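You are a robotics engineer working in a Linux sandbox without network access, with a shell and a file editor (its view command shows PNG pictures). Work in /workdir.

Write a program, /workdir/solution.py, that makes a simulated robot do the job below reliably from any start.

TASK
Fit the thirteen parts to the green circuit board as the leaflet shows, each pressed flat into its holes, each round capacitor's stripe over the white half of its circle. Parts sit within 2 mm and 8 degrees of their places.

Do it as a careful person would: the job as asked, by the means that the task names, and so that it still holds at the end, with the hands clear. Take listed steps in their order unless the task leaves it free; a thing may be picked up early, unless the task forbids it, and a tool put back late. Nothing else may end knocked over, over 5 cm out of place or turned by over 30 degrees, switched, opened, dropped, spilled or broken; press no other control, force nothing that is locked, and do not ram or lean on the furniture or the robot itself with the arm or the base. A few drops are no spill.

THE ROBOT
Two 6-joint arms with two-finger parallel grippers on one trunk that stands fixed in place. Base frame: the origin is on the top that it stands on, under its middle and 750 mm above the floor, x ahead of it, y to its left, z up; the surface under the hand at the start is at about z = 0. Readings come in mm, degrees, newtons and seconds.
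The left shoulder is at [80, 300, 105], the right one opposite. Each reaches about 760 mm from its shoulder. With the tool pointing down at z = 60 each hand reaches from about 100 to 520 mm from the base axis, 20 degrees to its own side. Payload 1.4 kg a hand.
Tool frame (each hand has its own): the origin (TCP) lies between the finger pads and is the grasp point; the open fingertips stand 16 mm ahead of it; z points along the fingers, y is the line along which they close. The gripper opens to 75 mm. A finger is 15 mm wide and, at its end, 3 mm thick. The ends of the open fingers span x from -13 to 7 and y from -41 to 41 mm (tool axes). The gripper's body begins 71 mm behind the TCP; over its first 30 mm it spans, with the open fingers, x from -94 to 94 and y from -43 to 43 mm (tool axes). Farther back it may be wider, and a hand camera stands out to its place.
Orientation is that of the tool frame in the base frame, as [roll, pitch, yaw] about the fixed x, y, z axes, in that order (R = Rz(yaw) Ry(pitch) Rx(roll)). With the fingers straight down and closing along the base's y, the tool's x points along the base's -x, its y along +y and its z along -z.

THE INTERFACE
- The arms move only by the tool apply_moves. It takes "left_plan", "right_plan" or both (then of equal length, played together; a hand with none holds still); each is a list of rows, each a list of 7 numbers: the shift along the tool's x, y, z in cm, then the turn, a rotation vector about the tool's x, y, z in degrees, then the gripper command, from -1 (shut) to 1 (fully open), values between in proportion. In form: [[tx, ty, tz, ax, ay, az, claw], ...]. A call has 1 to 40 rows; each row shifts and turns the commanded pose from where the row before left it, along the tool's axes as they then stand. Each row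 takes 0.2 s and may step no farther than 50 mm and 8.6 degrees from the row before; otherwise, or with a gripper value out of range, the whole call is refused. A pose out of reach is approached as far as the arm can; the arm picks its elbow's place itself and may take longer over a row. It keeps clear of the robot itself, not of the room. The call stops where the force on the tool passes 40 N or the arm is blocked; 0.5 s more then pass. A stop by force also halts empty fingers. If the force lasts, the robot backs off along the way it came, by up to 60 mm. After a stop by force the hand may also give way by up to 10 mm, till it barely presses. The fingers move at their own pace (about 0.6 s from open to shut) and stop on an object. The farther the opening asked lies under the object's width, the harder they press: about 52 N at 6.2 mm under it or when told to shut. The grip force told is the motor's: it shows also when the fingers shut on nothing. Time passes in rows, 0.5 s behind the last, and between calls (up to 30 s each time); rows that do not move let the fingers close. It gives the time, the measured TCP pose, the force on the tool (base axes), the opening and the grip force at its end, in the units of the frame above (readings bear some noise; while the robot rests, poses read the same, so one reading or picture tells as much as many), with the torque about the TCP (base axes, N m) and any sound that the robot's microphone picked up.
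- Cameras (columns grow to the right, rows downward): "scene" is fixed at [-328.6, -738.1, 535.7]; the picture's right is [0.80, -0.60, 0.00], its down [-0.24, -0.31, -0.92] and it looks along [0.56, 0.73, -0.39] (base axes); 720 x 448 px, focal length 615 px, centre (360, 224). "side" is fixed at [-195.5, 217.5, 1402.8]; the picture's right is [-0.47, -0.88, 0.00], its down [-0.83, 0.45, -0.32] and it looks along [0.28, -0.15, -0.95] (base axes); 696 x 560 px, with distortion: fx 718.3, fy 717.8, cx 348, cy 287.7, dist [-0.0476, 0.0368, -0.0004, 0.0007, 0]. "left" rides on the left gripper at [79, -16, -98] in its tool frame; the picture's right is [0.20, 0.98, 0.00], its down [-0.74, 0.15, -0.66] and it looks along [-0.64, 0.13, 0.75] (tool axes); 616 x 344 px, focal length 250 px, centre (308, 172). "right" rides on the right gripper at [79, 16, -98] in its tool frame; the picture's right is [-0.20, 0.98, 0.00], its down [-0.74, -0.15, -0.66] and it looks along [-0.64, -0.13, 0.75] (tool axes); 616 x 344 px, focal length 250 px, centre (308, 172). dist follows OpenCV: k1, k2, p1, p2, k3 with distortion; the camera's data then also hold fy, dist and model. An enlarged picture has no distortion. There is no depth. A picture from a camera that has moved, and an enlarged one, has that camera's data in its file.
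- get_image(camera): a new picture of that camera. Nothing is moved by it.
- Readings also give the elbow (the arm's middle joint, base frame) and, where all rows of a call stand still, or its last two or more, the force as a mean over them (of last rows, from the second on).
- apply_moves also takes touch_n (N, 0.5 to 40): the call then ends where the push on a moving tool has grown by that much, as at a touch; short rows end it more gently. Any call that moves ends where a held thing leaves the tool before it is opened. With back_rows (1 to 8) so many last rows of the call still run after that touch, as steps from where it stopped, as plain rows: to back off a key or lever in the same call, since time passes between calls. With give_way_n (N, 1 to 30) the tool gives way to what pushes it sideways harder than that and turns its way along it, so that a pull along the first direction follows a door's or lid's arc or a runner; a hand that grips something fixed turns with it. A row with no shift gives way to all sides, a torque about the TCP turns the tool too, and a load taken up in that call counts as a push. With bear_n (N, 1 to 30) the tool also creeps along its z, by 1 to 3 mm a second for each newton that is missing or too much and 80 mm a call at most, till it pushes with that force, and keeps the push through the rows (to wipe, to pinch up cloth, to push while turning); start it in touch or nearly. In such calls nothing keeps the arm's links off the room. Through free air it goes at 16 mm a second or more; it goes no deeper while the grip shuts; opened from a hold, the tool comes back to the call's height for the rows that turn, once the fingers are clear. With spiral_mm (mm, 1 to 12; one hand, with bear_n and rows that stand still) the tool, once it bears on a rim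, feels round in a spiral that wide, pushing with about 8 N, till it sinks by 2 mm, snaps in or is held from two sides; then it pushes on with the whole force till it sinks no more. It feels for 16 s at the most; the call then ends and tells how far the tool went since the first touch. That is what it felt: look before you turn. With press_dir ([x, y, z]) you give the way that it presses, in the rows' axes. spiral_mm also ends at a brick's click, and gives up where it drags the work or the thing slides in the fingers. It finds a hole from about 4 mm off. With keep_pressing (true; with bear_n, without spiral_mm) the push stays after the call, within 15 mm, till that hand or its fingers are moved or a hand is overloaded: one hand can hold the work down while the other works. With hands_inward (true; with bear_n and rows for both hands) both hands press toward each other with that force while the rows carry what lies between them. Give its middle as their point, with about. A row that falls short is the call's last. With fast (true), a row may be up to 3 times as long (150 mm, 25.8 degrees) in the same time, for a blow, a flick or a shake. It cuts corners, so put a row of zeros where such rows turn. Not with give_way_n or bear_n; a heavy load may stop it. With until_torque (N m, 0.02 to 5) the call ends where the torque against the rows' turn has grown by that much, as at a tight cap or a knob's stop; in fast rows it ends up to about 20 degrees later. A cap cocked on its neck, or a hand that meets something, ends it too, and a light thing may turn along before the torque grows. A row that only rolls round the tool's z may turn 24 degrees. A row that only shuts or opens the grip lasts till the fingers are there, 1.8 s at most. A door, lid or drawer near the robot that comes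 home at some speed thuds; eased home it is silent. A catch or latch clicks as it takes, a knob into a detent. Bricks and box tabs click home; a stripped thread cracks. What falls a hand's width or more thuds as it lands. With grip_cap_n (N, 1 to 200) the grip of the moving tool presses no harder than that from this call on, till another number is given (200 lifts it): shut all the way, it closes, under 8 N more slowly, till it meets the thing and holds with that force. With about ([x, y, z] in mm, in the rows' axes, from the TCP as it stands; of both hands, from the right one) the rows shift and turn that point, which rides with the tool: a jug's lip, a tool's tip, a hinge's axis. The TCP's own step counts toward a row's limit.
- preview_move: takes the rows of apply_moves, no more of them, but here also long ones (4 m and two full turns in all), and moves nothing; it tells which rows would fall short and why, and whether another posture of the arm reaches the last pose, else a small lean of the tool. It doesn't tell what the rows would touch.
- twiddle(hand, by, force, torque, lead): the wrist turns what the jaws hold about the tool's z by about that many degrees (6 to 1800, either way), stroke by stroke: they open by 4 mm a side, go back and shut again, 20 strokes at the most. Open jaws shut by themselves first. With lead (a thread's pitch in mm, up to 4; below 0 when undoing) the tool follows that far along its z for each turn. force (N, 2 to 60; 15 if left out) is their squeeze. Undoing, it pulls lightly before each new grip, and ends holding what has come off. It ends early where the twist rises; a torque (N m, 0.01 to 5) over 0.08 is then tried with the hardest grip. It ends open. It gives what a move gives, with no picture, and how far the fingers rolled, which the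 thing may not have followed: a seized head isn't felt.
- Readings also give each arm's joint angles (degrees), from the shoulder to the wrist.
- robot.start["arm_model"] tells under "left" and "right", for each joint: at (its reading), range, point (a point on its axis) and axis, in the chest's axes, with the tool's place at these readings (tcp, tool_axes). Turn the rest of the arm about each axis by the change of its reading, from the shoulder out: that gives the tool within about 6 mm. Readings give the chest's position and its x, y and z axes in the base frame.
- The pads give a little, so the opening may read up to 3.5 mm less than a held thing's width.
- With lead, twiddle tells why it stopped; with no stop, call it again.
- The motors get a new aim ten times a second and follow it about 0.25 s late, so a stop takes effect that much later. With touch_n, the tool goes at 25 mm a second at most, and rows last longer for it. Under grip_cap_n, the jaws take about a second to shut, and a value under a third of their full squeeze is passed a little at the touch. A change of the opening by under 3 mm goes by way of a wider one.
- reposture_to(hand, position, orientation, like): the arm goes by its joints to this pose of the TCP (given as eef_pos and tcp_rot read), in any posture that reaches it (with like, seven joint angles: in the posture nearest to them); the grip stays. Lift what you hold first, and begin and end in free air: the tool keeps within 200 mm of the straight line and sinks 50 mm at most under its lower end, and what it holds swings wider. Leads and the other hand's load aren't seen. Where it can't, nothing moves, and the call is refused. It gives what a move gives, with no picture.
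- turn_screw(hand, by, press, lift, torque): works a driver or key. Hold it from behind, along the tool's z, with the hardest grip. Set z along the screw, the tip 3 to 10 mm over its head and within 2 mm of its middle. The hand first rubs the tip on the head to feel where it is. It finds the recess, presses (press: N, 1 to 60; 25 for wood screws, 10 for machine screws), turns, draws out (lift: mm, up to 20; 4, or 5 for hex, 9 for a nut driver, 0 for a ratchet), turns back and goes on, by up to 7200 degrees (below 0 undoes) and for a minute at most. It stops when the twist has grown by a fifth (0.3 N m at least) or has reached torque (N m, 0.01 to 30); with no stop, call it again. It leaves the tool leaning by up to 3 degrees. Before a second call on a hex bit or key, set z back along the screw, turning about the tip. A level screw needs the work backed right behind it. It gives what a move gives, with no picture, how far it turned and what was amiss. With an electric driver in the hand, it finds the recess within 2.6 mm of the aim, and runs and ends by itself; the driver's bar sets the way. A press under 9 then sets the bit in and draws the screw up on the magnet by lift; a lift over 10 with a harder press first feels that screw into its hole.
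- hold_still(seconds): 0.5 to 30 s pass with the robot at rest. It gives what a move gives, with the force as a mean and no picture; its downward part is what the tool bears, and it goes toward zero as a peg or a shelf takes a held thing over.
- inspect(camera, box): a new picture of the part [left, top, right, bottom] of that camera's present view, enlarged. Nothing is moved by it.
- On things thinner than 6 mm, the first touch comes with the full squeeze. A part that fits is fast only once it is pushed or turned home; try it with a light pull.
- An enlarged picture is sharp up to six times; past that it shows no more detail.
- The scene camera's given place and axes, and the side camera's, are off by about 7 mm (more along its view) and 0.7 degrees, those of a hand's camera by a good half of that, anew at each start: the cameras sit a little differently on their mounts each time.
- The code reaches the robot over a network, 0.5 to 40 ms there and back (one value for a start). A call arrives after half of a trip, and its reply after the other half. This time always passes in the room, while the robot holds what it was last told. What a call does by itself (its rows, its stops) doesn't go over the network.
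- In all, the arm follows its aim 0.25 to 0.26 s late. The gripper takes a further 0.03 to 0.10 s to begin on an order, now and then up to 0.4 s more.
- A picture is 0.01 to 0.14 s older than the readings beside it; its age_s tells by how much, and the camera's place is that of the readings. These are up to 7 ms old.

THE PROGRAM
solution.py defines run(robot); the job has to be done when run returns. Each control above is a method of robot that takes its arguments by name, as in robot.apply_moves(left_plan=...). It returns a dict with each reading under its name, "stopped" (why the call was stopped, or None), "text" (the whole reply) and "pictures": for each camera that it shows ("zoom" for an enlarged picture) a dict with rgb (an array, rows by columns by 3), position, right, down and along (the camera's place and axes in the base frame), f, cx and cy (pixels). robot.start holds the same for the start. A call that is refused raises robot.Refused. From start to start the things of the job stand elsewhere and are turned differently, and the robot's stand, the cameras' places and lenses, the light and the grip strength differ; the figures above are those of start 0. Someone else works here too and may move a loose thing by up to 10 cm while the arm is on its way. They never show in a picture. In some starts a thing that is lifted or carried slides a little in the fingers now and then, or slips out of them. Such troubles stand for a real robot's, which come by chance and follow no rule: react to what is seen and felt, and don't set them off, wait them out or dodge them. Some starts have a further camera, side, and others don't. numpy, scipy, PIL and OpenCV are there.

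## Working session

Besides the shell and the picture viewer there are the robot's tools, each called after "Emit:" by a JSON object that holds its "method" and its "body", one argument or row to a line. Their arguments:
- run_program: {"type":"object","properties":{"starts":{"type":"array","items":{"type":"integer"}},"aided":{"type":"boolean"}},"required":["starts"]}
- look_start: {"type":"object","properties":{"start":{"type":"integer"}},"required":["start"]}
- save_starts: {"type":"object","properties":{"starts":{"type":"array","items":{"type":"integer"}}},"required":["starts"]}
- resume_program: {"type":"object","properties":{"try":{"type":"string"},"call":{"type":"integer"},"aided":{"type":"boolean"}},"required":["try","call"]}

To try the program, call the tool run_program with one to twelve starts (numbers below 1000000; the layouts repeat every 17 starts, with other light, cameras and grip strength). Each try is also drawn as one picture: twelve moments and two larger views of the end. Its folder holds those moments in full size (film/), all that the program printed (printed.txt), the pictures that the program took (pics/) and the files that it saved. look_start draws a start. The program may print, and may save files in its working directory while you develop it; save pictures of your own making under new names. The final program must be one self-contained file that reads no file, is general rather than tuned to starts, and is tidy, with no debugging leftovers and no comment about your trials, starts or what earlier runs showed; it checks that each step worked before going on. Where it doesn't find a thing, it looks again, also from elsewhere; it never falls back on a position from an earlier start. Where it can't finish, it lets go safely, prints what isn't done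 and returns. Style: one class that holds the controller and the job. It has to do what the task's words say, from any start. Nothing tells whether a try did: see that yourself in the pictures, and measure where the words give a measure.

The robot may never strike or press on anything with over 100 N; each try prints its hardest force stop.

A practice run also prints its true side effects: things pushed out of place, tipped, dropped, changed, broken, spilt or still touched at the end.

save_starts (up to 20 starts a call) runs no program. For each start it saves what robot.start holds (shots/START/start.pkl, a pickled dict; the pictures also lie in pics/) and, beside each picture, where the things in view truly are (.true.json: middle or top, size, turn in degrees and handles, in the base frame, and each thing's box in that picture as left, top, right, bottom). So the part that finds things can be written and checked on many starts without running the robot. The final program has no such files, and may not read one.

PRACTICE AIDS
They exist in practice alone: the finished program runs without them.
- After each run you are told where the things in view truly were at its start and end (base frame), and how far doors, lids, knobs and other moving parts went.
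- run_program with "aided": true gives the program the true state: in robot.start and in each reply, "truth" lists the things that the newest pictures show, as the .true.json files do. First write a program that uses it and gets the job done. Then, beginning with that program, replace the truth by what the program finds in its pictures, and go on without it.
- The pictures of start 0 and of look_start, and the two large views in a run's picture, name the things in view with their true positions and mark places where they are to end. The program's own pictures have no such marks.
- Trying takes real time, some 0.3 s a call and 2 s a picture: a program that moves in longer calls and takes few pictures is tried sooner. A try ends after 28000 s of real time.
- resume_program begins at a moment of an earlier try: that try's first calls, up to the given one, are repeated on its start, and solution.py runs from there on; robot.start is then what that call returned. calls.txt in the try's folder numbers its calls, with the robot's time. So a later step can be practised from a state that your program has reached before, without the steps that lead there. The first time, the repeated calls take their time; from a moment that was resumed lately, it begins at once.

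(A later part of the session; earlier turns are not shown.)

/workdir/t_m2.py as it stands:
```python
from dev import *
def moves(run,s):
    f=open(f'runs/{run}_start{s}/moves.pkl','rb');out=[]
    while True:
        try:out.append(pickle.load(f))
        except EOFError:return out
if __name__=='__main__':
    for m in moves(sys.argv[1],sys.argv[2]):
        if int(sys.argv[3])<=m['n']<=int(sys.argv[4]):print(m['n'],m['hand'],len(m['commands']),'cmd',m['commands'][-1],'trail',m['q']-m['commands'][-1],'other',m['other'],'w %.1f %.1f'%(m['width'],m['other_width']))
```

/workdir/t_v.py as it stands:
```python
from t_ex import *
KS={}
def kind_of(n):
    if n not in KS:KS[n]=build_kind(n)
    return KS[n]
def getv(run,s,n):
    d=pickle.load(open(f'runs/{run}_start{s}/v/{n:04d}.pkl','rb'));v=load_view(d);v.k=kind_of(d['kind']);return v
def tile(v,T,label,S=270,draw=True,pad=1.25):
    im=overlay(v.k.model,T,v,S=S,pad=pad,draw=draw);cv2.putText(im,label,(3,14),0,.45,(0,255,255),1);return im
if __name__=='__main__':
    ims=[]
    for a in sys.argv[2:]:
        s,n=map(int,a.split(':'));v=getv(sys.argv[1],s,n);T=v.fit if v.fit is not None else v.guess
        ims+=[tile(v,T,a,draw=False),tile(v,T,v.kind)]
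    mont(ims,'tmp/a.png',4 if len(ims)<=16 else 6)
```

```bash
cd /workdir && cat src/n_calibrate.py src/o_survey.py src/p_plan.py
```

```text
    # ------------------------------------------------------------ finding the board, and the arms' errors by it

    def withdraw(self):
        """Bring both hands back from where they start."""
        for hand in HANDS:
            back = inverse(hand, pose(TOOL_DOWN, [250, self.reading(hand)[1, 3], 140]))[0]
            self.follow(hand, [back])
            self.rest(hand)

    def sight_board(self, hand, guess, reach):
        """Look at the board and keep what that tells; False if it doesn't show."""
        view = self.look(hand, guess[:3, 3], 150 + reach)
        fit = locate_board(self.print_model, view, guess, reach)
        if fit and fit.support > 0.45 and fit.length > 250:
            self.sightings.append(sighting(view, fit))
            self.board = fit.pose if self.board is None else self.board
            return True
        return False

    def learn_errors(self):
        self.board, errors = fit_errors(self.sightings, self.board, {hand: self.arm[hand].errors for hand in HANDS})
        self.arm = {hand: arm_model(hand, errors[hand]) for hand in HANDS}

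    def find_board(self):
        for y in (150, 400, -150, 0, 280, -350, 550):
            hand = "left" if y > 0 else "right"
            q, eyes = self.viewpoints(hand, corners(60, 150, 0.0) + (270, y, 0), 260, 360, (55, 90), 6000)
            if len(q):
                self.rest(OTHER[hand])
                self.travel(hand, q[np.argmax(eyes[:, 2])])
                if any(self.sight_board(hand, guess, 45) for guess in board_candidates(self.look(hand))):
                    return self.learn_errors()
        raise Trouble("the board was not found")

    def calibrate(self, hand, count=20):
        """Look at the board from many different postures."""
        self.rest(OTHER[hand])
        points = carry(self.board, [(u, v, 0) for _, u, v in STEPS])
        q = self.viewpoints(hand, points, 150, 520, (28, 90), 16000, 24.0)[0]
        spaced, apart, todo = q / (15, 20, 25, 30, 30, 45), np.full(len(q), 1e9), []
        for _ in range(min(count, len(q))):
            k = np.argmax(apart)
            apart = np.minimum(apart, np.linalg.norm(spaced - spaced[k], axis=1))
            todo.append(q[k])
        for _ in self.tour(hand, todo):
            seen = sum(s.hand == hand for s in self.sightings)
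            if self.sight_board(hand, self.board, 50 if seen < 3 else 18) and (seen < 4 or seen % 4 == 0):
                self.learn_errors()
        self.learn_errors()
        if sum(s.hand == hand for s in self.sightings) < 5:
            raise Trouble(f"the {hand} camera saw too little of the board")

    # ------------------------------------------------------------ finding the parts

    def scan(self, spots, count):
        """Whole pictures from above that between them show each of some spots from several places."""
        for hand in HANDS:
            self.rest(hand)
        hands, postures, eyes, worth = [], [], [], []
        for hand in (hand for hand in HANDS if not self.held[hand]):
            self.width[hand] = OPEN
            q, places = (np.concatenate(a) for a in zip(*(self.viewpoints(hand, [spot], 230, 380, (60, 90), 300)
                                                          for spot in self.rng.choice(spots, 40))))
            rays = spots - places[:, None]
            steep = ramp(-unit(rays)[..., 2], 0.6, 0.9) * ramp(np.linalg.norm(rays, axis=-1), 600, 350)
            hands += [hand] * len(q)
            postures += list(q)
            eyes += list(places)
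            worth += list(steep * self.shown(hand, self.tool_at(hand, q), spots, 6))
        need, fresh, chosen, views = np.ones(len(spots)), np.ones(len(eyes)), [], []
        for _ in range(min(count, len(eyes))):
            k = np.argmax(fresh * (worth @ need))
            need *= 1 - 0.6 * worth[k]
            fresh *= ramp(np.linalg.norm(eyes - eyes[k], axis=1), 10, 130)
            chosen.append(k)
        for hand in HANDS:
            for _ in self.tour(hand, [postures[k] for k in chosen if hands[k] == hand]):
                views.append(self.look(hand))
                views[-1].arms = np.r_[self.body(hand)[:LINKS - 2], self.body(OTHER[hand])]
        return views

    def two_views(self, spot, span, hands=HANDS):
        """Close views of a spot from two sides, by the hand that gets there best."""
        for near, far in ((140, 230), (200, 340), (280, 480)):
            for hand in sorted(hands, key=lambda hand: (abs(spot[1] - SIDE[hand] * BASE_Y) - 120 * self.is_out(hand))):
                if self.held[hand]:
                    continue
                self.rest(OTHER[hand])
                self.width[hand] = OPEN
                q, eyes = self.viewpoints(hand, corners(16, 16, 10) + spot, near, far, (42, 85), 5000)
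                outlooks, views = unit(eyes - spot), []
                cost = -4 * self.unblocked(spot, eyes) - 1.5 * outlooks[:, 2]
                for _ in range(4 if len(q) > 10 else 0):
                    k = np.argmin(cost + np.abs(q - self.true_joints(hand)).max(1) / 80)
                    apart = np.degrees(np.arccos(np.clip(outlooks @ outlooks[k], -1, 1)))
                    try:
                        self.travel(hand, q[k])
                    except NoWay:
                        cost += 3 * ramp(apart, 25, 10)
                        continue
                    views.append(self.look(hand, spot, span))
                    views[-1].doubt = 0.8
                    if len(views) == 2:
                        return views
                    cost += 5 * ramp(apart, 45, 0)
        return []

    def unblocked(self, spot, eyes):
        """The share of the sight lines to a spot's surroundings that no obstacle crosses, for each eye."""
        ends = corners(9, 9, 0.0)[::2] + spot
        lines = ends[:, None] + unit(eyes[:, None] - ends)[:, :, None] * np.array([8, 16, 25, 36, 50, 75, 110.0])[:, None]
        blocks = [b for b in self.blocks() if gaps(np.r_[spot, 0.0][None], [b]) > 1]
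        return (gaps(np.concatenate([lines, 0 * lines[..., :1]], -1), blocks, 5.0) > 0).mean(1)

    def floor_at(self, spot):
        """The height of what lies under a spot."""
        return max((2 * b.half[2] for b in self.fixtures if covered(b, spot)), default=0.0)

    def examine(self, spot, kinds, doubt=6.0):
        """Look closely at a spot; the best fit of one of some kinds of part there, or None."""
        floor = self.floor_at(spot)
        centre = np.r_[spot[:2], floor + 10]
        half = max(kind.model.radius for kind in kinds) + 2.5 * doubt
        views = self.two_views(centre, 2 * half)
        if not views:
            return None
        maps = [cue_maps(self.screen(view), centre, half) for view in views]
        trials = [(*rough_poses(kind, maps, centre, floor, self.rng, doubt, 4000), kind) for kind in kinds]
        fits = []
        for poses, _, kind in sorted(trials, key=lambda trial: -trial[1][0])[:3]:
            fit = find_pose(kind, views, maps, poses)
            if convincing(fit):
                fit.kind = kind
                fits.append(fit)
        return best_fit(fits)

    def lacking(self):
        """The kinds of which not all parts are found."""
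        found = [part.kind.name for part in self.parts]
        return [kind for name, kind in self.kinds.items() if found.count(name) < [step[0] for step in STEPS].count(name)]

    def take_in(self, fit):
        """Note a part that was found. Of too many of one kind, the loose one that fits worst is dropped."""
        part = Record(kind=fit.kind, quality=fit.support + 0.3 * fit.colour, slot=None, grip=None, fitted=False, sure=True, handovers=0)
        self.lay(part, fit.pose)
        self.oddments = [b for b in self.oddments if not covered(b, fit.pose[:3, 3], 10)]
        wanted = any(kind is fit.kind for kind in self.lacking())
        self.parts.append(part)
        if not wanted:
            self.forget(min((p for p in self.loose() if p.kind is fit.kind), key=lambda p: p.quality))

    def loose(self):
        return [part for part in self.parts if not part.fitted and not self.holder(part)]

    def forget(self, part):
        self.parts = [other for other in self.parts if other is not part]

    def survey(self, around=None):
        """Look for the parts that are lacking, all over the bench or round a place."""
        cells = bench_cells(self.board)
        spots = cells[15:190:13, 40:-35:13].reshape(-1, 3)
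        if around is not None:
            spots = spots[np.argsort(np.linalg.norm(spots - around, axis=1))[:50]]
        chart = chart_bench(self.scan(spots, 16 if around is None else 5), cells, self.fixtures + self.fixed[1:])
        if around is None and (self.walls is self.unexplored):
            self.walls = back_blocks(chart)
        for part in self.loose():
            if chart.odd[footprint(part.kind, part.pose, cells, 0)].mean() < 0.4:
                self.forget(part)
        tried = np.zeros(chart.odd.shape, bool)
        place = self.board[:3, 3] if around is None else around
        unlikely = ramp(np.linalg.norm(cells - place, axis=-1), *((470, 520) if around is None else (110, 200)))
        for _ in range(32 if around is None else 6):
            for part in self.loose():
                chart.small &= ~footprint(part.kind, part.pose, cells, 6)
            depth = blob_depths(chart)
            merit = np.minimum(depth, 8) + 0.15 * depth - 6 * unlikely
            merit[tried | (depth < 5)] = -np.inf
            near = 1 - np.linalg.norm(cells - self.tool(max(HANDS, key=self.is_out))[:3, 3], axis=-1) / 120
            k = np.unravel_index(np.argmax(merit + near * (merit > 8)), merit.shape)
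            if merit[k] < 2 or not self.lacking():
                break
            fit = self.examine(cells[k], self.kinds.values())
            if fit:
                self.take_in(fit)
            tried |= np.linalg.norm(cells - cells[k], axis=-1) < (9 if fit else 12 + depth[k])
        if around is None:
            self.oddments = blob_blocks(chart)

    # ------------------------------------------------------------ choosing grasps

    def ill_fame(self, hand, T):
        """A cost for tool poses near those at which a hand has failed."""
        return sum(4 * ramp(distance(T, P), 25, 3) * ramp(angle_between(T, P), 40, 5) for by, P in self.failures if by == hand)

    def pose_cost(self, hand, part, T, widths):
        """How awkward tool poses are for a hand that comes down to them with these openings."""
        q, room = self.solve(hand, T)
        cost = 2 * shortfall(np.minimum(room, self.solve(hand, shift(0, 0, 35) @ T)[1]), 3, 14) + 5 * (1 + T[:, 2, 2])
        cost += self.ill_fame(hand, T)
        k = np.flatnonzero(np.isfinite(cost))
        if len(k):
            spot = T[k, :3, 3].mean(0)
            blocks = [b for b in self.blocks(part) if gaps(np.r_[spot, 0.0][None], [b], 150.0) < 150]
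            cost[k] += 0.5 * shortfall(skin_gaps(T[k], widths[k], blocks), 0.3, 1.2)
            k = np.flatnonzero(np.isfinite(cost))
            cost[k] += 3 * shortfall(skin_gaps(shift(0, 0, 4) @ T[k], widths[k], blocks), 0.8, 4.5)
            k = np.flatnonzero(np.isfinite(cost))
        if len(k):
            balls = arm_balls(hand, self.arm[hand].foot, q[k], np.r_[hand_balls(hand), finger_balls(35)])
            cost[k] += 2 * shortfall(self.room_around(balls[:, :-14], self.blocks(part), self.body(OTHER[hand], REST)), 4, 20)
            cost[k] += 4 * shortfall(gaps(balls[:, 3:], self.guard), -18, 12)
        return cost

    def pick_grasps(self, hand, part, P):
        """The grasps by which a hand can take a part that lies at P, their costs and their openings."""
        G = grasps(part.kind, P, 45)
        G = G[(carry(P @ G, [[TIP_MIDDLE, 0, TIP]])[:, 0, 2] > 0) & (self.solve(hand, P @ G)[1] > 3)]
        cost = hold_cost(part.kind, G)
        G, cost = G[np.isfinite(cost)], cost[np.isfinite(cost)]
        widths = grasp_width(part.kind, G)
        wide, narrow = (self.pose_cost(hand, part, P @ G, widths + extra) + extra_cost for extra, extra_cost in ((14, 0), (7, 1)))
        return Record(poses=G, cost=cost + np.minimum(wide, narrow), openings=widths + np.where(wide <= narrow, 14, 7))

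    def slot_costs(self, hand, part, G):
        """For each way round that a part may sit in its place, how awkward grasps are there."""
        costs = []
        for way in part.kind.symmetries:
            T = self.board @ part.slot @ way @ G
            lean = 4 * shortfall(-T[:, 2, 2], np.cos(np.radians(36)), np.cos(np.radians(12)))
            costs.append(lean + self.pose_cost(hand, part, T, grasp_width(part.kind, G) + 5))
        return np.array(costs)

    def slot_grasps(self, hand, part):
        """A choice of the grasps with which a hand can fit a part, and their costs."""
        G = grasps(part.kind, np.eye(4), 31)
        G = G[(np.abs(G[:, 2, 1]) < 0.01) & (carry(G, [[TIP_MIDDLE, 0, TIP]])[:, 0, 2] > 3)]
        cost = 1.5 * hold_cost(part.kind, G)
        G, cost = G[np.isfinite(cost)], cost[np.isfinite(cost)]
        cost += self.slot_costs(hand, part, G).min(0)
        k = np.argsort(cost)[:min(400, np.isfinite(cost).sum())]
        return G[k], cost[k]

    def pair_cost(self, giver, kind, given, taken):
        """How tight it is for the other hand to take a part by these grasps while the giver holds it by one."""
        D, cost = inv(given) @ taken, np.zeros(len(taken))
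        own, widths = grasp_width(kind, given), grasp_width(kind, taken)
        for width in np.unique(widths):
            k, least = np.flatnonzero(widths == width), np.full(len(taken), np.inf)
            for open_own, open_other, back in ((0, 0, 0), (0, 12, 0), (12, 0, 0), (0, 12, 14), (12, 0, 14)):
                if len(k):
                    fingers, bodies = hand_gaps(giver, own + open_own, OTHER[giver], width + open_other, D[k] @ shift(0, 0, -back))
                    least[k] = np.minimum(least[k], np.minimum(fingers, bodies / 4))
                    k = k[least[k] > 0.8]
            cost[widths == width] = 5 * shortfall(least[widths == width], 0.8, 4.0)
        return cost

    def meeting(self, giver, D):
        """The giver's joint angles at which the other hand best reaches the pose D in the giver's tool frame, or None."""
        taker, blocks = OTHER[giver], self.fixed + self.guard + self.walls + [block(np.eye(4), 2000, 2000, (0, 40))]

        def stance(hand, q):
            return arm_balls(hand, self.arm[hand].foot, q, np.r_[finger_balls(40), hand_balls(hand)])

        if giver not in self.stances:
            T = pose(Rotation.random(60000, random_state=0).as_matrix(), self.rng.uniform((170, -190, 80), (330, 190, 260), (60000, 3)))
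            q, room = self.solve(giver, T)
            T, q = T[room > 8], q[room > 8]
            free = self.room_around(stance(giver, q), blocks, self.body(taker, REST)) > 22
            self.stances[giver] = T[free], q[free]
        T, q = self.stances[giver]
        other, room = self.solve(taker, T @ D)
        T, q, other, room = T[room > 8], q[room > 8], other[room > 8], room[room > 8]
        if not len(T):
            return None
        room = np.minimum(room, self.solve(taker, T @ D @ shift(0, 0, -50))[1])
        one, two = stance(giver, q), stance(taker, other)
        apart = np.minimum(self.room_around(two, blocks, one[:, :LINKS]), ball_gaps(one, two[:, :LINKS]) - 20)
        over_board = (np.abs(carry(inv(self.board), T[:, :3, 3])[:, :2]) < np.add(BOARD_HALF, 25)).all(1)
        cost = shortfall(room, 6, 22) + shortfall(apart, 6, 30) + T[:, 2, 3] / 150 + 0.3 * over_board
        cost += self.ill_fame(giver, T)
        return q[np.argmin(cost)] if np.isfinite(cost.min()) else None

    def plan_handover(self, giver, part, given, given_cost):
        """The best pair of one of the giver's grasps and a grasp with which the other hand can fit the part, or None."""
        taken, taken_cost = self.slot_grasps(OTHER[giver], part)
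        if not (len(taken) and len(given)):
            return None
        costs, unpaired = taken_cost + given_cost[:, None], np.ones(len(given), bool)
        for _ in range(len(given) + 25):
            a, b = np.unravel_index(np.argmin(costs + 0.3 * unpaired[:, None]), costs.shape)
            if not np.isfinite(costs[a, b]):
                break
            if unpaired[a]:
                costs[a] += self.pair_cost(giver, part.kind, given[a], taken)
                unpaired[a] = False
                continue
            joints = self.meeting(giver, inv(given[a]) @ taken[b])
            if joints is not None:
                return Record(cost=costs[a, b] + 2, given=a, taken=taken[b], joints=joints)
            costs[np.ix_(angle_between(given, given[a]) < 5, angle_between(taken, taken[b]) < 5)] = np.inf
        return None

    def plan_pick(self, part, P):
        """The best way to take a part that lies at P: to fit it at once, to hand it over, or only to move it."""
        options = {hand: self.pick_grasps(hand, part, P) for hand in HANDS}
        options = {hand: option for hand, option in options.items() if np.isfinite(option.cost).any()}
        plans = []

        def offer(hand, k, cost):
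            plans.append(Record(cost=cost, hand=hand, grasp=options[hand].poses[k], opening=options[hand].openings[k]))

        for hand, option in options.items():
            k = np.argsort(option.cost)[:1500]
            direct = option.cost[k] + self.slot_costs(hand, part, option.poses[k]).min(0)
            offer(hand, k[np.argmin(direct)], direct.min())
            offer(hand, k[0], option.cost[k[0]] + DETOUR)
        for hand, option in options.items():
            if min(plan.cost for plan in plans) > option.cost.min() + 3:
                k = varied(option.poses, option.cost, 70)
                handover = self.plan_handover(hand, part, option.poses[k], option.cost[k])
                if handover:
                    offer(hand, k[handover.given], handover.cost)
        return min(plans, key=lambda plan: plan.cost, default=None)
```

```bash
cd /workdir && cat src/q_handle.py src/r_job.py x_dev.py opt.json
```

```text
    # ------------------------------------------------------------ watching a part

    def view_of(self, hand, part, P, margin=12.0):
        model = part.kind.model
        return self.look(hand, carry(P, [model.middle])[0], 2 * (model.radius + margin))

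    def screen(self, view, without=None):
        """Tell a view of the parts that may hide things in it."""
        others = [p for p in self.parts if p is not without and p.block and distance(p.pose, view.camera) < 260]
        view.screens = view.screens + [(p.pose, p.kind.model.body) for p in others]
        return view

    def regard(self, hand, part, P, covariance, search):
        """A part's pose as a hand's camera shows it, some mm at most from where it should be."""
        fit = follow_part(part.kind, self.screen(self.view_of(hand, part, P, 8 + search), part), P, covariance, search)
        if not convincing(fit):
            raise Missing(f"the {part.kind.name} is not where it was")
        return fit.pose

    def regard_held(self, hand, part, depth=0.2, view=None):
        """Find how a part lies in the fingers. Its distance from the camera is known to a depth already."""
        view = view or self.view_of(hand, part, self.tool(hand) @ part.grip)
        P = view.tool @ squared(part.kind, part.grip)
        ray = unit(carry(P, [part.kind.model.middle])[0] - view.camera[:3, 3])
        for loose in (1.0, 3.5):
            covariance = doubts(view.tool, np.full(3, 2.0 * loose), (1.5, 5 * loose, 1.5))
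            covariance[:3, :3] += (depth ** 2 - 4) * loose ** 2 * np.outer(ray, ray)
            covariance[3:, 3:] += 100 * part.kind.round * np.outer(P[:3, 2], P[:3, 2])
            fit = follow_part(part.kind, view, P, covariance, 3 * loose)
            if convincing(fit):
                part.grip = inv(view.tool) @ fit.pose
                return fit
        raise Trouble(f"the {part.kind.name} doesn't show in the {hand} hand")

    def regard_board(self, view, board):
        """The board's pose as a close view shows it."""
        fit = refine(self.print_model, board, [view], WIDE + FINE, belief(board, doubts(board, (2.5, 2.5, 2.5), (0.3, 0.3, 0.4))))
        if not fit or fit.support < 0.45:
            raise Trouble("the board's print doesn't show")
        return fit.pose

    def regard_both(self, hand, part, board):
        """See the held part and the board at once: the board's pose, the part's pose and the camera's place."""
        view = self.look(hand, carry(self.tool(hand) @ part.grip, [[0, 0, 4]])[0], 95)
        P = self.regard_held(hand, part, view=view).pose
        view.screens.append((P, part.kind.model.body))
        return self.regard_board(self.screen(view), board), P, view.camera[:3, 3]

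    # ------------------------------------------------------------ taking and letting go

    def lay(self, part, P):
        part.pose, part.block = P, None if P is None else part_block(part.kind, P)

    def holder(self, part):
        return next((hand for hand in HANDS if self.held[hand] is part), None)

    def holds(self, hand):
        part = self.held[hand]
        return abs(self.opening(hand) + 1.2 - grasp_width(part.kind, inv(part.grip))) < 3.6

    def check_hold(self, hand):
        """Note where a part has left the fingers, if it has."""
        part = self.held[hand]
        if part and not self.holds(hand):
            self.held[hand] = None
            if not self.holder(part):
                self.lay(part, self.tool(hand) @ part.grip)
            self.set_fingers(hand, self.width[hand] + 6)
            raise Missing(f"the {part.kind.name} is not in the {hand} fingers")

    def grasp(self, hand, part, P):
        """Shut the fingers on a part that is at P."""
        part.grip, self.held[hand] = squared(part.kind, inv(self.tool(hand)) @ P), part
        self.follow(hand, [self.aimed_joints(hand)] * 2)
        self.check_hold(hand)
        self.width[hand] = self.opening(hand)

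    def let_go(self, hand, extra):
        """Stop pushing, and open the fingers by so much more than the held part's width."""
        self.follow(hand, [self.joints(hand)])
        part, self.held[hand] = self.held[hand], None
        self.set_fingers(hand, float(grasp_width(part.kind, inv(part.grip))) + extra)

    def rise(self, hand, height):
        """Go straight up, or as much that way as the arm can."""
        T = self.tool(hand)
        inward = unit(((BASE_X, SIDE[hand] * BASE_Y, 0) - T[:3, 3]) * (1, 1, 0))
        goals = pose(None, [share * height * (UP + slant * inward) for slant in (0, 0.3, -0.3, 0.8) for share in (1, 0.7)]) @ T
        self.glide(hand, goals[np.argmax(np.minimum(self.solve(hand, goals)[1], 0))], 9.0)

    def pick(self, part):
        plan = self.plan_pick(part, part.pose)
        if plan is None:
            raise Missing(f"no hand can take the {part.kind.name}")
        hand, kind = plan.hand, part.kind
        self.rest(OTHER[hand])
        self.width[hand] = plan.opening
        T = part.pose @ plan.grasp
        across = unit(UP - T[:3, 1] * T[2, 1])
        back = across * (12 + carry(part.pose, kind.body)[:, 2].max() - carry(T, [[0, 0, TIP]])[0, 2])
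        self.approach(hand, self.hover_for(hand, T, back), T)
        covariance = doubts(np.eye(4), (3, 3, 1), (2, 2, 4))
        covariance[3:, 3:] += 100 * kind.round * np.outer(part.pose[:3, 2], part.pose[:3, 2])
        P = self.regard(hand, part, part.pose, covariance, 8)
        T = P @ unrolled(kind, P, part.pose) @ plan.grasp
        self.lay(part, P)
        hover = self.hover_for(hand, T, back)
        self.glide(hand, hover)
        self.dock(hand, hover, T, (2.0, 1.3, 1.2))
        self.grasp(hand, part, P)
        part.block = None
        self.rise(hand, 30)
        self.check_hold(hand)
        if distance(self.tool(hand), T) < 8:
            self.let_go(hand, 7)
            self.lay(part, P)
            raise Missing(f"the {kind.name} is stuck")
        self.regard_held(hand, part, 1.2)

    def hand_over(self, giver, part, plan):
        taker, kind = OTHER[giver], part.kind
        self.rest(taker)
        grip = part.grip
        self.goals.append((giver, self.tool_at(giver, plan.joints)))
        self.travel(giver, plan.joints)
        P = self.regard_held(giver, part).pose
        if distance(grip, part.grip) > 1.5 or angle_between(grip, part.grip) > 12:
            return
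        self.width[taker] = float(grasp_width(kind, plan.taken)) + 12
        self.approach(taker, P @ plan.taken @ shift(0, 0, -48), P @ plan.taken)
        covariance = doubts(np.eye(4), (2.5, 2.5, 2.5), (1.5, 1.5, 1.5))
        seen = self.regard(taker, part, P, covariance, 9)
        T = seen @ unrolled(kind, seen, P) @ plan.taken
        self.glide(taker, T @ shift(0, 0, -22))
        seen = self.regard(taker, part, P, covariance, 9)
        T = seen @ unrolled(kind, seen, P) @ plan.taken
        hover = self.hover_for(taker, T, -16 * T[:3, 2])
        self.glide(taker, hover)
        self.dock(taker, hover, T, (1.2, 1.2, 1.2))
        self.grasp(taker, part, seen)
        self.follow(giver, [self.joints(giver)])
        self.held[giver] = None
        self.set_fingers(giver, self.width[giver] + 13)
        self.glide(taker, self.tool(taker) @ shift(0, 0, -45), 8.0)
        self.regard_held(taker, part, 1.2)
        part.handovers += 1
        self.rest(giver)

    def put_down(self, hand, part):
        """Lay a held part on a free spot of the bench, as it lay before, where both hands can get at it."""
        kind, count = part.kind, 1500
        spots = self.rng.uniform((110, -170, 0), (360, 170, 0), (count, 3))
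        room = gaps(np.c_[spots + 20 * UP, np.zeros(count)][:, None], [b for b in self.blocks() if b.pose[2, 3] > -50], 75.0)
        R = axis_rot(2, self.rng.uniform(0, 360, count)) @ part.pose[:3, :3]
        P = pose(R, spots - R @ kind.centre)
        P[:, 2, 3] -= carry(P, np.r_[kind.body, kind.tips])[:, :, 2].min(1)
        T = shift(0, 0, 1.5) @ P @ inv(part.grip)
        reach = np.min([self.solve(h, T)[1] for h in HANDS], axis=0)
        cost = 4 * shortfall(room - kind.model.radius, 8, 50) + ramp(reach, 25, -20) + np.abs(spots[:, 1]) / 150
        cost += self.pose_cost(hand, part, shift(0, 0, 2) @ T, np.full(count, self.width[hand] + 12))
        best = varied(P, cost, 12)
        if not len(best):
            raise Trouble(f"no free spot for the {kind.name}")
        k = min(best, key=lambda k: cost[k] + self.pick_grasps(OTHER[hand], part, P[k]).cost.min(initial=20))
        self.rest(OTHER[hand])
        self.approach(hand, shift(0, 0, 35) @ T[k], T[k])
        self.glide(hand, shift(0, 0, -3) @ T[k], 6.0)
        self.let_go(hand, 12)
        self.lay(part, P[k])
        part.sure, part.handovers = False, 0
        self.rise(hand, 45)

    # ------------------------------------------------------------ fitting a held part

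    def line_up(self, hand, part, seat, bias):
        """Poise the pins so that the shoulder alone can lower them into their holes.

        Joints stick and slip on small moves, so the hand comes in anew until it lands well. Gives the shoulder's way to go.
        """
        kind = part.kind
        q = self.solve(hand, seat @ shift(0, 0, PIN_LENGTH) @ inv(part.grip))[0]

        def tips(q):
            return carry(inv(seat) @ self.tool_at(hand, q) @ part.grip, kind.tips)

        sink = (tips(q) - tips(q + SHOULDER))[:, 2].mean()
        poised = self.tool_at(hand, q - SHOULDER * 4.5 / sink)
        hover = self.hover_for(hand, poised, 9 * UP)
        for attempt in range(12):
            self.glide(hand, hover)
            self.glide(hand, poised, 5.0, bias)
            way = tips(self.true_joints(hand))[:, 2].min() / sink
            landing = tips(self.true_joints(hand) + SHOULDER * way)
            if np.linalg.norm((landing - kind.tips)[:, :2], axis=1).max() < 0.45 + 0.06 * attempt:
                break
            bias[:] = np.clip(bias + max(0.7 - 0.1 * attempt, 0.35) * self.joint_miss(hand, poised), -1.5, 1.5)
        return way + 2.0 / sink

    def pushing(self, hand, T, point, force):
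        """Joint commands that push down with a force at a point of the tool frame, once the tool is at T."""
        q = self.solve(hand, T)[0]
        lead = push_leads(hand, q, point, -force * UP)
        return self.motor_joints(hand, q, -lead) + lead

    def press(self, hand, part, seat, force):
        goal = self.pushing(hand, seat @ inv(part.grip), part.grip[:3, 3], force)
        self.follow(hand, np.linspace(self.aimed_joints(hand), goal, 5)[[1, 2, 3, 4, 4]])

    def insert(self, hand, part):
        kind = part.kind
        slot = part.slot @ kind.symmetries[np.argmin(self.slot_costs(hand, part, inv(part.grip)[None]))]
        self.rest(OTHER[hand])
        T = self.board @ slot @ inv(part.grip)
        self.approach(hand, shift(0, 0, 45) @ T, T)
        board = self.regard_both(hand, part, self.board)[0]
        bias = np.zeros(6)
        for attempt in range(14):
            self.glide(hand, board @ slot @ shift(0, 0, 16) @ inv(part.grip), 7.0)
            board = self.regard_both(hand, part, board)[0]
            doubt = self.rng.normal(size=6) * (0.4, 0.4, 0, 0, 0, 12 if kind.round else 0) * (attempt > 3)
            seat = board @ slot @ twist(doubt)
            way = self.line_up(hand, part, seat, bias)
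            start, snaps = self.aimed_joints(hand), self.snaps
            way += (self.joints(hand) - start + friction_lag(hand, start)) @ SHOULDER
            self.follow(hand, start + SHOULDER * np.linspace(0, way, 5)[1:, None])
            for force in PUSHES:
                self.press(hand, part, board @ slot, force)
                seen, P, eye = self.regard_both(hand, part, board)
                state = seating(kind, seen @ slot, P, eye)
                snapped = self.snaps > snaps
                if (snapped and force > PUSHES[0]) or (state.home and force == PUSHES[-1]):
                    return self.release(hand, part, slot)
                if not (state.entered or snapped) or (force > PUSHES[0] and not state.deep):
                    break
            part.grip = inv(self.tool(hand)) @ shift(state.to_surface) @ self.tool(hand) @ part.grip
            self.follow(hand, [self.joints(hand)])
        self.rise(hand, 35)
        raise Trouble(f"the {kind.name} did not go into its holes")

    def release(self, hand, part, slot):
        """Let go of a part that sits in its holes, and see from above that it stays there."""
        T, width = self.tool(hand), self.width[hand] + 6
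        spare = skin_gaps(T[None], width, [p.block for p in self.parts if p.block])[0]
        self.let_go(hand, 5 + np.clip(2 * (spare - 2), 0, 6))
        self.lay(part, self.board @ slot)
        part.seat, part.fitted = slot, True
        self.rise(hand, 12 + carry(part.pose, part.kind.body)[:, 2].max() - carry(T, [[0, 0, TIP]])[0, 2])
        self.verify(part)

    def measure(self, part):
        """How a part stands against its place on the board, as seen from two sides; None if it doesn't show there."""
        model, seat = part.kind.model, self.board @ part.seat
        middle = carry(seat, [model.middle])[0]
        views = self.two_views(middle, 100)
        for view in views:
            fingers = view.screens
            back = self.board @ inv(self.regard_board(self.screen(view), self.board))
            view.camera, view.screens, view.doubt = back @ view.camera, [(back @ T, pack) for T, pack in fingers], 0.15
        maps = [cue_maps(self.screen(view, part), middle, model.radius + 8) for view in views]
        prior, slides = belief(seat, doubts(seat, (2, 2, 3), (5, 5, 8))), np.zeros((len(views), 2))
        fit = best_fit(polish(model, seat @ shift(0, 0, lift), views, maps, stages + FINE, prior, slides)
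                       for lift, stages in ((0, FINE[:1]), (0, WIDE), (PIN_LENGTH, WIDE)))
        return inv(seat) @ fit.pose if convincing(fit) else None

    def verify(self, part):
        self.measure(part)

    # ------------------------------------------------------------ the job

    def advance(self, part):
        """Take a part one step on toward its place."""
        hand = self.holder(part)
        if hand is None:
            return self.pick(part) if part.sure else self.find_again(part)
        grasp = inv(part.grip)[None]
        direct = self.slot_costs(hand, part, grasp).min() + hold_cost(part.kind, grasp)[0].clip(0, 5)
        handover = self.plan_handover(hand, part, grasp, np.zeros(1)) if direct > 4 and part.handovers < 2 else None
        if handover and handover.cost + 2 * part.handovers < direct:
            self.hand_over(hand, part, handover)
        elif np.isfinite(direct):
            self.insert(hand, part)
        else:
            self.put_down(hand, part)

    def find_again(self, part):
        self.forget(part)
        spot = carry(part.pose, [part.kind.centre])[0]
        fit = self.examine(spot, [part.kind], 8.0)
        if fit:
            self.take_in(fit)
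        else:
            self.survey(spot)

    def recover(self):
        """After a step went wrong: see what the hands still hold, and get them clear."""
        self.failures += self.goals
        for hand in sorted(HANDS, key=lambda hand: bool(self.held[hand])):
            part = self.held[hand]
            try:
                self.check_hold(hand)
            except Trouble:
                part.sure = False
            with suppress(Trouble):
                if not self.held[hand] and distance(self.tool(hand), self.tool(OTHER[hand])) < 60:
                    self.glide(hand, self.tool(hand) @ shift(0, 0, -35))
                elif self.height(hand, self.true_joints(hand)) < CRUISE - 10:
                    self.rise(hand, 40)

    def fit_step(self, name, slot):
        """Fit one part of a kind to a place; False if that fails again and again."""
        self.failures = []
        for _ in range(30):
            self.goals = []
            loose = [part for part in self.parts if part.kind.name == name and not part.fitted]
            part = min(loose, key=lambda part: (not self.holder(part), distance(part.pose, self.board)), default=None)
            try:
                if part is None:
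                    self.survey()
                    continue
                part.slot = slot
                self.advance(part)
                if part.fitted:
                    return True
            except Trouble as trouble:
                self.report(trouble)
                if part and isinstance(trouble, Missing):
                    part.sure = False
                self.recover()
        return False

    def report(self, trouble):
        print(f"{self.reply['time_s']:.0f} s: {trouble}")

    def prepare(self):
        for hand in HANDS:
            self.resume(hand)
        self.withdraw()
        self.find_board()
        for hand in HANDS:
            self.calibrate(hand)
            self.white[hand] = grey_tint(self.look(hand).rgb)
        self.fixtures = fixture_blocks(self.board)

    def work(self):
        self.prepare()
        self.survey()
        for name, u, v in STEPS:
            self.fit_step(name, shift(u, v, 0))
        for hand in HANDS:
            self.rest(hand)


def run(robot):
    BoardFitter(robot).work()
import time, pickle, traceback, os, json, copy
np.set_printoptions(precision=2,suppress=True,linewidth=220)
TN={'black mains inlet':'inlet','yellow film capacitor':'film capacitor','blue varistor':'varistor','mains choke':'choke','large black capacitor':'large capacitor','yellow transformer':'transformer','green terminal block':'terminal','copper rod coil':'coil','small green capacitor':'small capacitor','silver heat sink':'silver heat sink','black heat sink':'black heat sink'}
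OPT=json.load(open('/workdir/opt.json')) if os.path.exists('/workdir/opt.json') else {}
LOG=open('log.txt','w');os.makedirs('v',exist_ok=True)
MOVES=open('moves.pkl','wb')
def say(*a): print(*a,file=LOG,flush=True)
class Skip(Exception):pass
class Counter:
    def __init__(s,robot,n=0): s._r=robot;s.n=n;s.start=robot.start;s.Refused=robot.Refused
    def __getattr__(s,name):
        f=getattr(s._r,name)
        def g(**k):
            s.n+=1;r=f(**k)
            if r.get('stopped'):say('  !! call',s.n,name,'stopped:',r['stopped'],'|',r['text'][:260].replace('\n',' ; '))
            elif name in('apply_moves','reposture_to'):
                odd=[l for l in r['text'].split('\n') if l and 'allow a turn' not in l and not l.startswith(('time_s','left_','right_','chest'))]
                if odd:say('  ?? call',s.n,odd)
                pass
            elif name=='preview_move' and 'every row' not in r['text']:say('  ?? preview',s.n,r['text'][:170].replace('\n',' ; '),'of',len(list(k.values())[0]))
            for key in r:
                if 'sound' in key or 'heard' in key:
                    if r[key]:say('  !! call',s.n,key,r[key])
            return r
        return g
def slim(v):
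    d={k:x for k,x in vars(v).items() if k not in('tones','rgb','screens')};d['jpg']=cv2.imencode('.jpg',v.rgb[:,:,::-1],[1,96])[1];d['screens']=list(v.screens);return d
_seating=seating
def seating(kind,seat,P,eye):
    r=_seating(kind,seat,P,eye);t=-(r.off[:2]@r.ray[:2])/(r.ray[:2]@r.ray[:2]);c=r.off+t*r.ray
    say('     seat: off',r.off,'turn',r.turn,'ray',r.ray,'axis at h %.1f stray %.1f t %.1f'%(c[2],np.hypot(*c[:2]),t),'HOME' if r.home else 'entered' if r.entered else 'out');return r
_follow_part=follow_part
def follow_part(kind,view,P,cov,search):
    f=_follow_part(kind,view,P,cov,search);d=slim(view);d.update(kind=kind.name,guess=P,cov=cov,search=search,fit=f and f.pose);pickle.dump(d,open('v/%04d.pkl'%view.n,'wb'))
    if f:
        m=[kind.model.middle];ch=np.r_[(carry(f.pose,m)-carry(P,m))[0]@view.tool[:3,:3],rotvec(f.pose@inv(P))@view.tool[:3,:3]]
        say('     #%d fit'%view.n,ch,'sup %.2f col %.2f len %.0f swell %.1f'%(f.support,f.colour,f.length,f.swell))
    else:say('     #%d no fit'%view.n)
    return f
class Dev(BoardFitter):
    troubles=0;t0=0
    def look(s,*a,**k):
        v=super().look(*a,**k);v.n=s.robot.n;return v
    def follow(s,h,commands):
        q0=s.aimed_joints(h)
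        try:super().follow(h,commands)
        finally:
            t=s.joints(h)-s.aimed_joints(h);pickle.dump(dict(n=s.robot.n,hand=h,q0=q0,commands=np.array(commands),q=s.joints(h),other=s.joints(OTHER[h]),text=s.reply['text'],width=s.opening(h),other_width=s.opening(OTHER[h])),MOVES);MOVES.flush()
            if np.abs(t).max()>2.5:say('  trail call',s.robot.n,h,t,'q',s.joints(h))
    def report(s,t): s.troubles+=1;say('  TROUBLE',type(t).__name__,t,'@',[f.name for f in traceback.extract_tb(t.__traceback__)][2:])
    def stamp(s,*a): say('[%d %.0fs cpu %.0f]'%(s.robot.n,s.reply['time_s'],time.process_time()),*a)
    def save(s):
        d={k:v for k,v in vars(s).items() if k not in('robot','kinds','print_model','stances','parts','held','reply','last')}
        d['parts']=[{**vars(p),'kind':p.kind.name} for p in s.parts];d['held']={h:next((i for i,p in enumerate(s.parts) if p is s.held[h]),None) for h in HANDS}
        d['reply']={k:v for k,v in s.reply.items() if k!='pictures'};d['n']=s.robot.n;d['start_pictures']=s.robot.start['pictures'] if 'left' in s.robot.start.get('pictures',{}) else None
        pickle.dump(d,open('v/ck%04d.pkl'%s.robot.n,'wb'))
    def fit_step(s,name,slot):
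        s.stamp('=========',name);s.troubles=0;s.t0=s.reply['time_s']
        if s.reply['time_s']>OPT.get('limit',1e9):raise SystemExit('time')
        try:r=super().fit_step(name,slot)
        except Skip:
            r=False
            for h in HANDS:
                if s.held[h]:
                    try:s.put_down(h,s.held[h])
                    except Trouble as t:
                        s.report(t)
                        if s.held[h]:s.let_go(h,20)
        s.stamp('done' if r else 'FAILED',name);return r
    def advance(s,part):
        if s.troubles>=OPT.get('troubles',99) or s.reply['time_s']-s.t0>OPT.get('step_limit',1e9):raise Skip()
        s.save();return super().advance(part)
    def plan_pick(s,part,P):
        r=super().plan_pick(part,P)
        if r:say('   plan',r.hand,'cost %.1f'%r.cost,'at',carry(P,[part.kind.centre])[0].round(),'up',P[2,:3],'tip',carry(r.grasp,[[TIP_MIDDLE,0,TIP]])[0].round(1),'lean %.0f open %.0f'%(np.degrees(np.arccos(-(P@r.grasp)[2,2])),r.opening))
        return r
    def pick(s,part): s.stamp('pick');return super().pick(part)
    def hand_over(s,h,part,plan): s.stamp('hand_over',h,'cost %.1f'%plan.cost,'taken tip',carry(plan.taken,[[TIP_MIDDLE,0,TIP]])[0].round(1),'z',plan.taken[:3,2]);return super().hand_over(h,part,plan)
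    def insert(s,h,part): s.stamp('insert',h,'tip',carry(inv(part.grip),[[TIP_MIDDLE,0,TIP]])[0].round(1),'z',part.grip[2,:3]);return super().insert(h,part)
    def put_down(s,h,part): s.stamp('put_down',h);return super().put_down(h,part)
    def dock(s,h,hover,T,*a):
        n=s.robot.n;s.docking=T
        try:super().dock(h,hover,T,*a)
        finally:s.docking=None
    docking=None
    def glide(s,h,T,*a):
        super().glide(h,T,*a)
        if s.docking is T:say('       land',untwist(inv(T)@s.tool(h)),'room %.0f'%s.clearance(h,s.true_joints(h)),'F',s.reply[h+'_wrist_force'])
    def grasp(s,h,part,P):
        try:super().grasp(h,part,P)
        finally:say('     grasp opening %.1f of %.1f force %.0f'%(s.opening(h),grasp_width(part.kind,inv(part.grip)),s.reply[h+'_gripper_force']))
    def line_up(s,h,part,seat,bias):
        n=s.robot.n;r=super().line_up(h,part,seat,bias);say('    line_up',(s.robot.n-n)//2,'bias',bias);return r
    def press(s,h,part,seat,force):
        super().press(h,part,seat,force);say('    press',force,'kin',untwist(inv(seat)@s.tool(h)@part.grip),'F',s.reply[h+'_wrist_force'])
    def regard_board(s,view,board):
        r=super().regard_board(view,board);d=untwist(inv(board)@r)
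        if np.abs(d).max()>.6:say('     board moved',d)
        return r
    def two_views(s,*a,**k):
        s.last=super().two_views(*a,**k);return s.last
    def examine(s,spot,kinds,*a):
        kinds=list(kinds);f=super().examine(spot,kinds,*a);vs=s.last;del s.last
        if vs:pickle.dump(dict(views=[slim(v) for v in vs],spot=spot,floor=s.floor_at(spot),kinds=[k.name for k in kinds],fit=f and (f.kind.name,f.pose,f.slides)),open('v/ex%04d.pkl'%s.robot.n,'wb'))
        s.stamp('examine',np.round(spot),*((f.kind.name,carry(f.pose,[f.kind.model.middle])[0].round(),'up',f.pose[2,:3],'sup %.2f col %.2f score %.0f lead %.1f'%(f.support,f.colour,f.score,f.lead)) if f else ('nothing',len(vs))));return f
    def scan(s,*a):
        vs=super().scan(*a);pickle.dump([slim(v) for v in vs],open('v/sc%04d.pkl'%s.robot.n,'wb'));s.stamp('scanned',len(vs));return vs
    def survey(s,around=None):
        if s.parts and around is None:
            s.troubles+=1
            if s.troubles>=OPT.get('troubles',99):raise Skip()
        s.stamp('survey',around);s.save();super().survey(around);s.stamp('surveyed, lacking',[k.name for k in s.lacking()],'oddments',len(s.oddments))
    def measure(s,part):
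        s.stamp('measure');r=super().measure(part);vs=s.last;del s.last
        pickle.dump(dict(views=[slim(v) for v in vs],kind=part.kind.name,seat=s.board@part.seat,fit=r),open('v/me%04d.pkl'%s.robot.n,'wb'))
        say('   MEASURED',part.kind.name,None if r is None else untwist(r));return r
def run(robot):
    if OPT.get('resume'):
        d=pickle.load(open(OPT['resume'],'rb'));R=Counter(robot,d.pop('n'));R.start={**d['reply'],'pictures':d.pop('start_pictures')};c=Dev(R);vars(c).update(d)
        c.parts=[Record(**{**p,'kind':c.kinds[p['kind']]}) for p in d['parts']];c.held={h:None if i is None else c.parts[i] for h,i in d['held'].items()}
        say('resumed',d['reply']['time_s'],robot.start.get('time_s'))
        for name,u,v in STEPS:
            if not any(p.fitted and distance(p.slot,shift(u,v,0))<1 for p in c.parts):c.fit_step(name,shift(u,v,0))
        return
    c=Dev(Counter(robot))
    try:c.work()
    except BaseException:say(traceback.format_exc())
    import resource;c.stamp('end','rss',resource.getrusage(resource.RUSAGE_SELF).ru_maxrss//1000)
{"troubles":4,"step_limit":300,"limit":1700}
```

```bash
cd /workdir
cat t_w.py t_gap.py t_ck.py; grep -h "TROUBLE" runs/022*/log.txt | sed 's/@.*//' | sed -E 's/(left|right)/H/; s/the (terminal|inlet|varistor|film capacitor|coil|choke|small capacitor|transformer|large capacitor|silver heat sink|black heat sink)/the P/' | sort | uniq -c | sort -rn; grep -n -B3 "print doesn" runs/022*/log.txt | cut -c1-220
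```

```text
from t_v import *
ims=[]
for a in sys.argv[2:]:
    s,n=map(int,a.split(':'));v=getv(sys.argv[1],s,n);T=v.fit if v.fit is not None else v.guess
    im=overlay(v.k.model,T,v,S=230,pad=1.3,draw=False);im=(255*(im/255.)**(1/.7)).astype(np.uint8);cv2.putText(im,a,(3,14),0,.45,(0,255,255),1);cv2.putText(im,str(v.white.round(2)),(3,224),0,.4,(0,255,255),1)
    ims+=[im,tile(v,T,v.kind,230,pad=1.3)]
mont(ims,'tmp/a.png',6)
from t_ck import *
from t_m2 import moves
def at(run,s,n):
    fs=[f for f in sorted(glob.glob(f'runs/{run}_start{s}/v/ck*.pkl')) if int(f[-8:-4])<=n];c=restore(fs[-1]);m=[m for m in moves(run,s) if m['n']<=n][-1]
    return c,m
def report(c,m):
    h=m['hand'];c.width[h]=m['width'];q=m['q']+c.joint_errors(h,m['q'],m['q']-m['commands'][-1]);B=c.body(h,q);T=c.tool_at(h,q)
    out=[]
    for name,bl in dict(fixed=c.fixed,fixt=c.fixtures,walls=c.walls,odd=c.oddments,guard=c.guard).items():
        if bl:
            g=gaps(B[3:,None],bl);k=np.argmin(g);sk=skin_gaps(T[None],m['width'],bl)[0];out.append('%s %.0f (ball %d) skin %.1f'%(name,g[k],k+3-LINKS,sk))
    sk=[(skin_gaps(T[None],m['width'],[p.block])[0],p.kind.name) for p in c.parts if p.block]
    print(m['n'],h,'tcp',T[:3,3].round(),'z',T[:3,2],'x',T[:3,0],' | '.join(out),['%.1f %s'%a for a in sorted(sk)[:2]])
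if __name__=='__main__':
    for a in sys.argv[2:]:
        s,n=map(int,a.split(':'));report(*at(sys.argv[1],s,n))
from dev import *
from t_ex import load_view
def restore(f):
    d=pickle.load(open(f,'rb'));c=fake();d.pop('n');d.pop('start_pictures');vars(c).update(d)
    c.parts=[Record(**{**p,'kind':c.kinds[p['kind']]}) for p in d['parts']];c.held={h:None if i is None else c.parts[i] for h,i in d['held'].items()};c.fixed=stand_blocks();c.guard=guard_blocks();c.fixtures=fixture_blocks(c.board);return c
if __name__=='__main__':
  import time
  for s in map(int,sys.argv[2:]):
    fs=sorted(glob.glob(f'runs/{sys.argv[1]}_start{s}/v/ck*.pkl'))
    if len(fs)<2:continue
    c=restore(fs[1]);print('==',s,'board',c.board[:3,3])
    for h in HANDS:put(c,h,REST)
    for p in c.parts:
        p.slot=next(shift(u,v,0) for n,u,v in STEPS if n==p.kind.name);t=time.time();r=c.plan_pick(p,p.pose)
        if not r or r.cost>9:print('  ',p.kind.name,carry(p.pose,[p.kind.centre])[0].round(),'board uv',carry(inv(c.board)@p.pose,[p.kind.centre])[0].round(),p.pose[2,:3],r and (r.hand,round(r.cost,1)))
     60   TROUBLE Missing the P is not where it was 
     57   TROUBLE Trouble the P doesn't show in the H hand 
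     51   TROUBLE Trouble the H fingers did not get to their place 
     29   TROUBLE NoWay no free way for the H arm 
     19   TROUBLE Trouble no free spot for the P 
     11   TROUBLE Missing no hand can take the P 
      8   TROUBLE Trouble the board's print doesn't show 
      4   TROUBLE Missing the P is stuck 
      3   TROUBLE Trouble the P did not go into its holes 
      2   TROUBLE Trouble the H arm fell short 
      2   TROUBLE Missing the P is not in the H fingers 
runs/022_start34/log.txt-364-  trail call 911 right [ 0.18 -3.34 -3.84  4.37  3.93  0.43] q [ 43.57   0.52 121.35  60.79  87.89 -49.98]
runs/022_start34/log.txt-365-    press 23.0 kin [ 1.64 -3.3  -0.99 -0.69 -0.83 -0.07] F [0.1, 0.4, 27.1]
runs/022_start34/log.txt-366-     #912 fit [-0.01 -0.24 -0.04 -0.05 -0.02  0.15] sup 0.67 col 0.38 len 80 swell -0.3
runs/022_start34/log.txt:367:  TROUBLE Trouble the board's print doesn't show @ ['advance', 'insert', 'insert', 'regard_both', 'regard_board', 'regard_board']
--
runs/022_start36/log.txt-72-  trail call 386 right [-0.12 -7.23 -3.8  -3.14  0.43 -0.59] q [ 56.79  25.66  90.15  51.37 104.57  53.89]
runs/022_start36/log.txt-73-    press 23.0 kin [ 1.33 -2.82 -1.35 -0.87  0.4   0.56] F [-0.8, -0.8, 24.5]
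runs/022_start36/log.txt-74-     #387 fit [ 0.08 -0.89 -0.09 -0.21  0.07 -0.33] sup 0.62 col 0.28 len 99 swell 0.6
runs/022_start36/log.txt:75:  TROUBLE Trouble the board's print doesn't show @ ['advance', 'insert', 'insert', 'regard_both', 'regard_board', 'regard_board']
--
runs/022_start36/log.txt-139-  trail call 479 right [ 0.22 -5.86 -3.08 -6.53 -1.76  0.5 ] q [ 62.82  46.94  57.55  46.37  76.34 -25.04]
runs/022_start36/log.txt-140-    press 14.0 kin [-0.17  3.36 -0.88  0.09  0.26 -0.18] F [0.2, -1.2, 14.3]
runs/022_start36/log.txt-141-     #480 fit [ 0.05 -0.47 -0.07  0.34 -0.34  0.1 ] sup 0.57 col 0.75 len 84 swell 1.5
runs/022_start36/log.txt:142:  TROUBLE Trouble the board's print doesn't show @ ['advance', 'insert', 'insert', 'regard_both', 'regard_board', 'regard_board']
--
runs/022_start36/log.txt-198-  trail call 568 left [ 0.07 -4.   -4.08  1.4   0.08  0.58] q [ 16.02   1.46 121.09  53.4   92.54  16.28]
runs/022_start36/log.txt-199-    press 23.0 kin [ 1.18  3.4  -1.17  0.8  -0.5   0.63] F [0.6, 0.0, 24.4]
runs/022_start36/log.txt-200-     #569 fit [ 0.04  0.41 -0.05  0.59  0.02  0.3 ] sup 0.66 col 0.89 len 68 swell 0.6
runs/022_start36/log.txt:201:  TROUBLE Trouble the board's print doesn't show @ ['advance', 'insert', 'insert', 'regard_both', 'regard_board', 'regard_board']
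--
runs/022_start36/log.txt-215-  trail call 585 left [-0.05 -3.99 -4.21  1.6  -0.26 -0.04] q [ 15.92   1.64 120.9   53.48  92.13  15.38]
runs/022_start36/log.txt-216-    press 23.0 kin [ 1.65  3.11 -0.63  0.88 -0.35  0.14] F [0.3, -0.2, 25.0]
runs/022_start36/log.txt-217-     #586 fit [ 0.02  0.39 -0.06  0.49 -0.06  0.3 ] sup 0.66 col 0.89 len 67 swell 0.3
runs/022_start36/log.txt:218:  TROUBLE Trouble the board's print doesn't show @ ['advance', 'insert', 'insert', 'regard_both', 'regard_board', 'regard_board']
--
runs/022_start36/log.txt-232-  trail call 604 left [-0.31 -4.24 -3.92  1.65 -0.6  -0.47] q [ 16.18   1.72 120.81  53.73  92.54  16.15]
runs/022_start36/log.txt-233-    press 23.0 kin [ 1.43  3.94 -0.67  0.97  0.26  0.01] F [0.0, 0.2, 25.7]
runs/022_start36/log.txt-234-     #605 fit [ 0.02  0.13 -0.02  1.29  0.05  0.74] sup 0.65 col 0.92 len 68 swell 0.4
runs/022_start36/log.txt:235:  TROUBLE Trouble the board's print doesn't show @ ['advance', 'insert', 'insert', 'regard_both', 'regard_board', 'regard_board']
--
runs/022_start37/log.txt-122-  trail call 768 right [-0.58 -6.62 -0.07 -6.42 -2.54  0.42] q [ 61.88  68.69  16.3   79.39  78.   -30.73]
runs/022_start37/log.txt-123-    press 14.0 kin [ 5.39 -2.45 -7.55 -0.72  2.99 -0.45] F [-1.3, -1.1, 12.4]
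runs/022_start37/log.txt-124-     #769 fit [-1.55  0.29 -0.96 -0.59  5.4  -0.82] sup 0.59 col 0.73 len 88 swell 2.0
runs/022_start37/log.txt:125:  TROUBLE Trouble the board's print doesn't show @ ['advance', 'insert', 'insert', 'regard_both', 'regard_board', 'regard_board']
--
runs/022_start39/log.txt-53-  trail call 356 right [ 0.04 -7.37 -4.84 -1.54  1.53  0.34] q [ 58.79  36.41  73.57  60.13 102.74  57.26]
runs/022_start39/log.txt-54-    press 23.0 kin [ 0.22 -2.3  -0.5  -0.5  -0.09 -0.36] F [-1.9, -1.4, 22.7]
runs/022_start39/log.txt-55-     #357 fit [ 0.03 -0.51 -0.03 -0.74 -0.05  0.58] sup 0.61 col 0.40 len 99 swell -0.6
runs/022_start39/log.txt:56:  TROUBLE Trouble the board's print doesn't show @ ['advance', 'insert', 'insert', 'regard_both', 'regard_board', 'regard_board']
```

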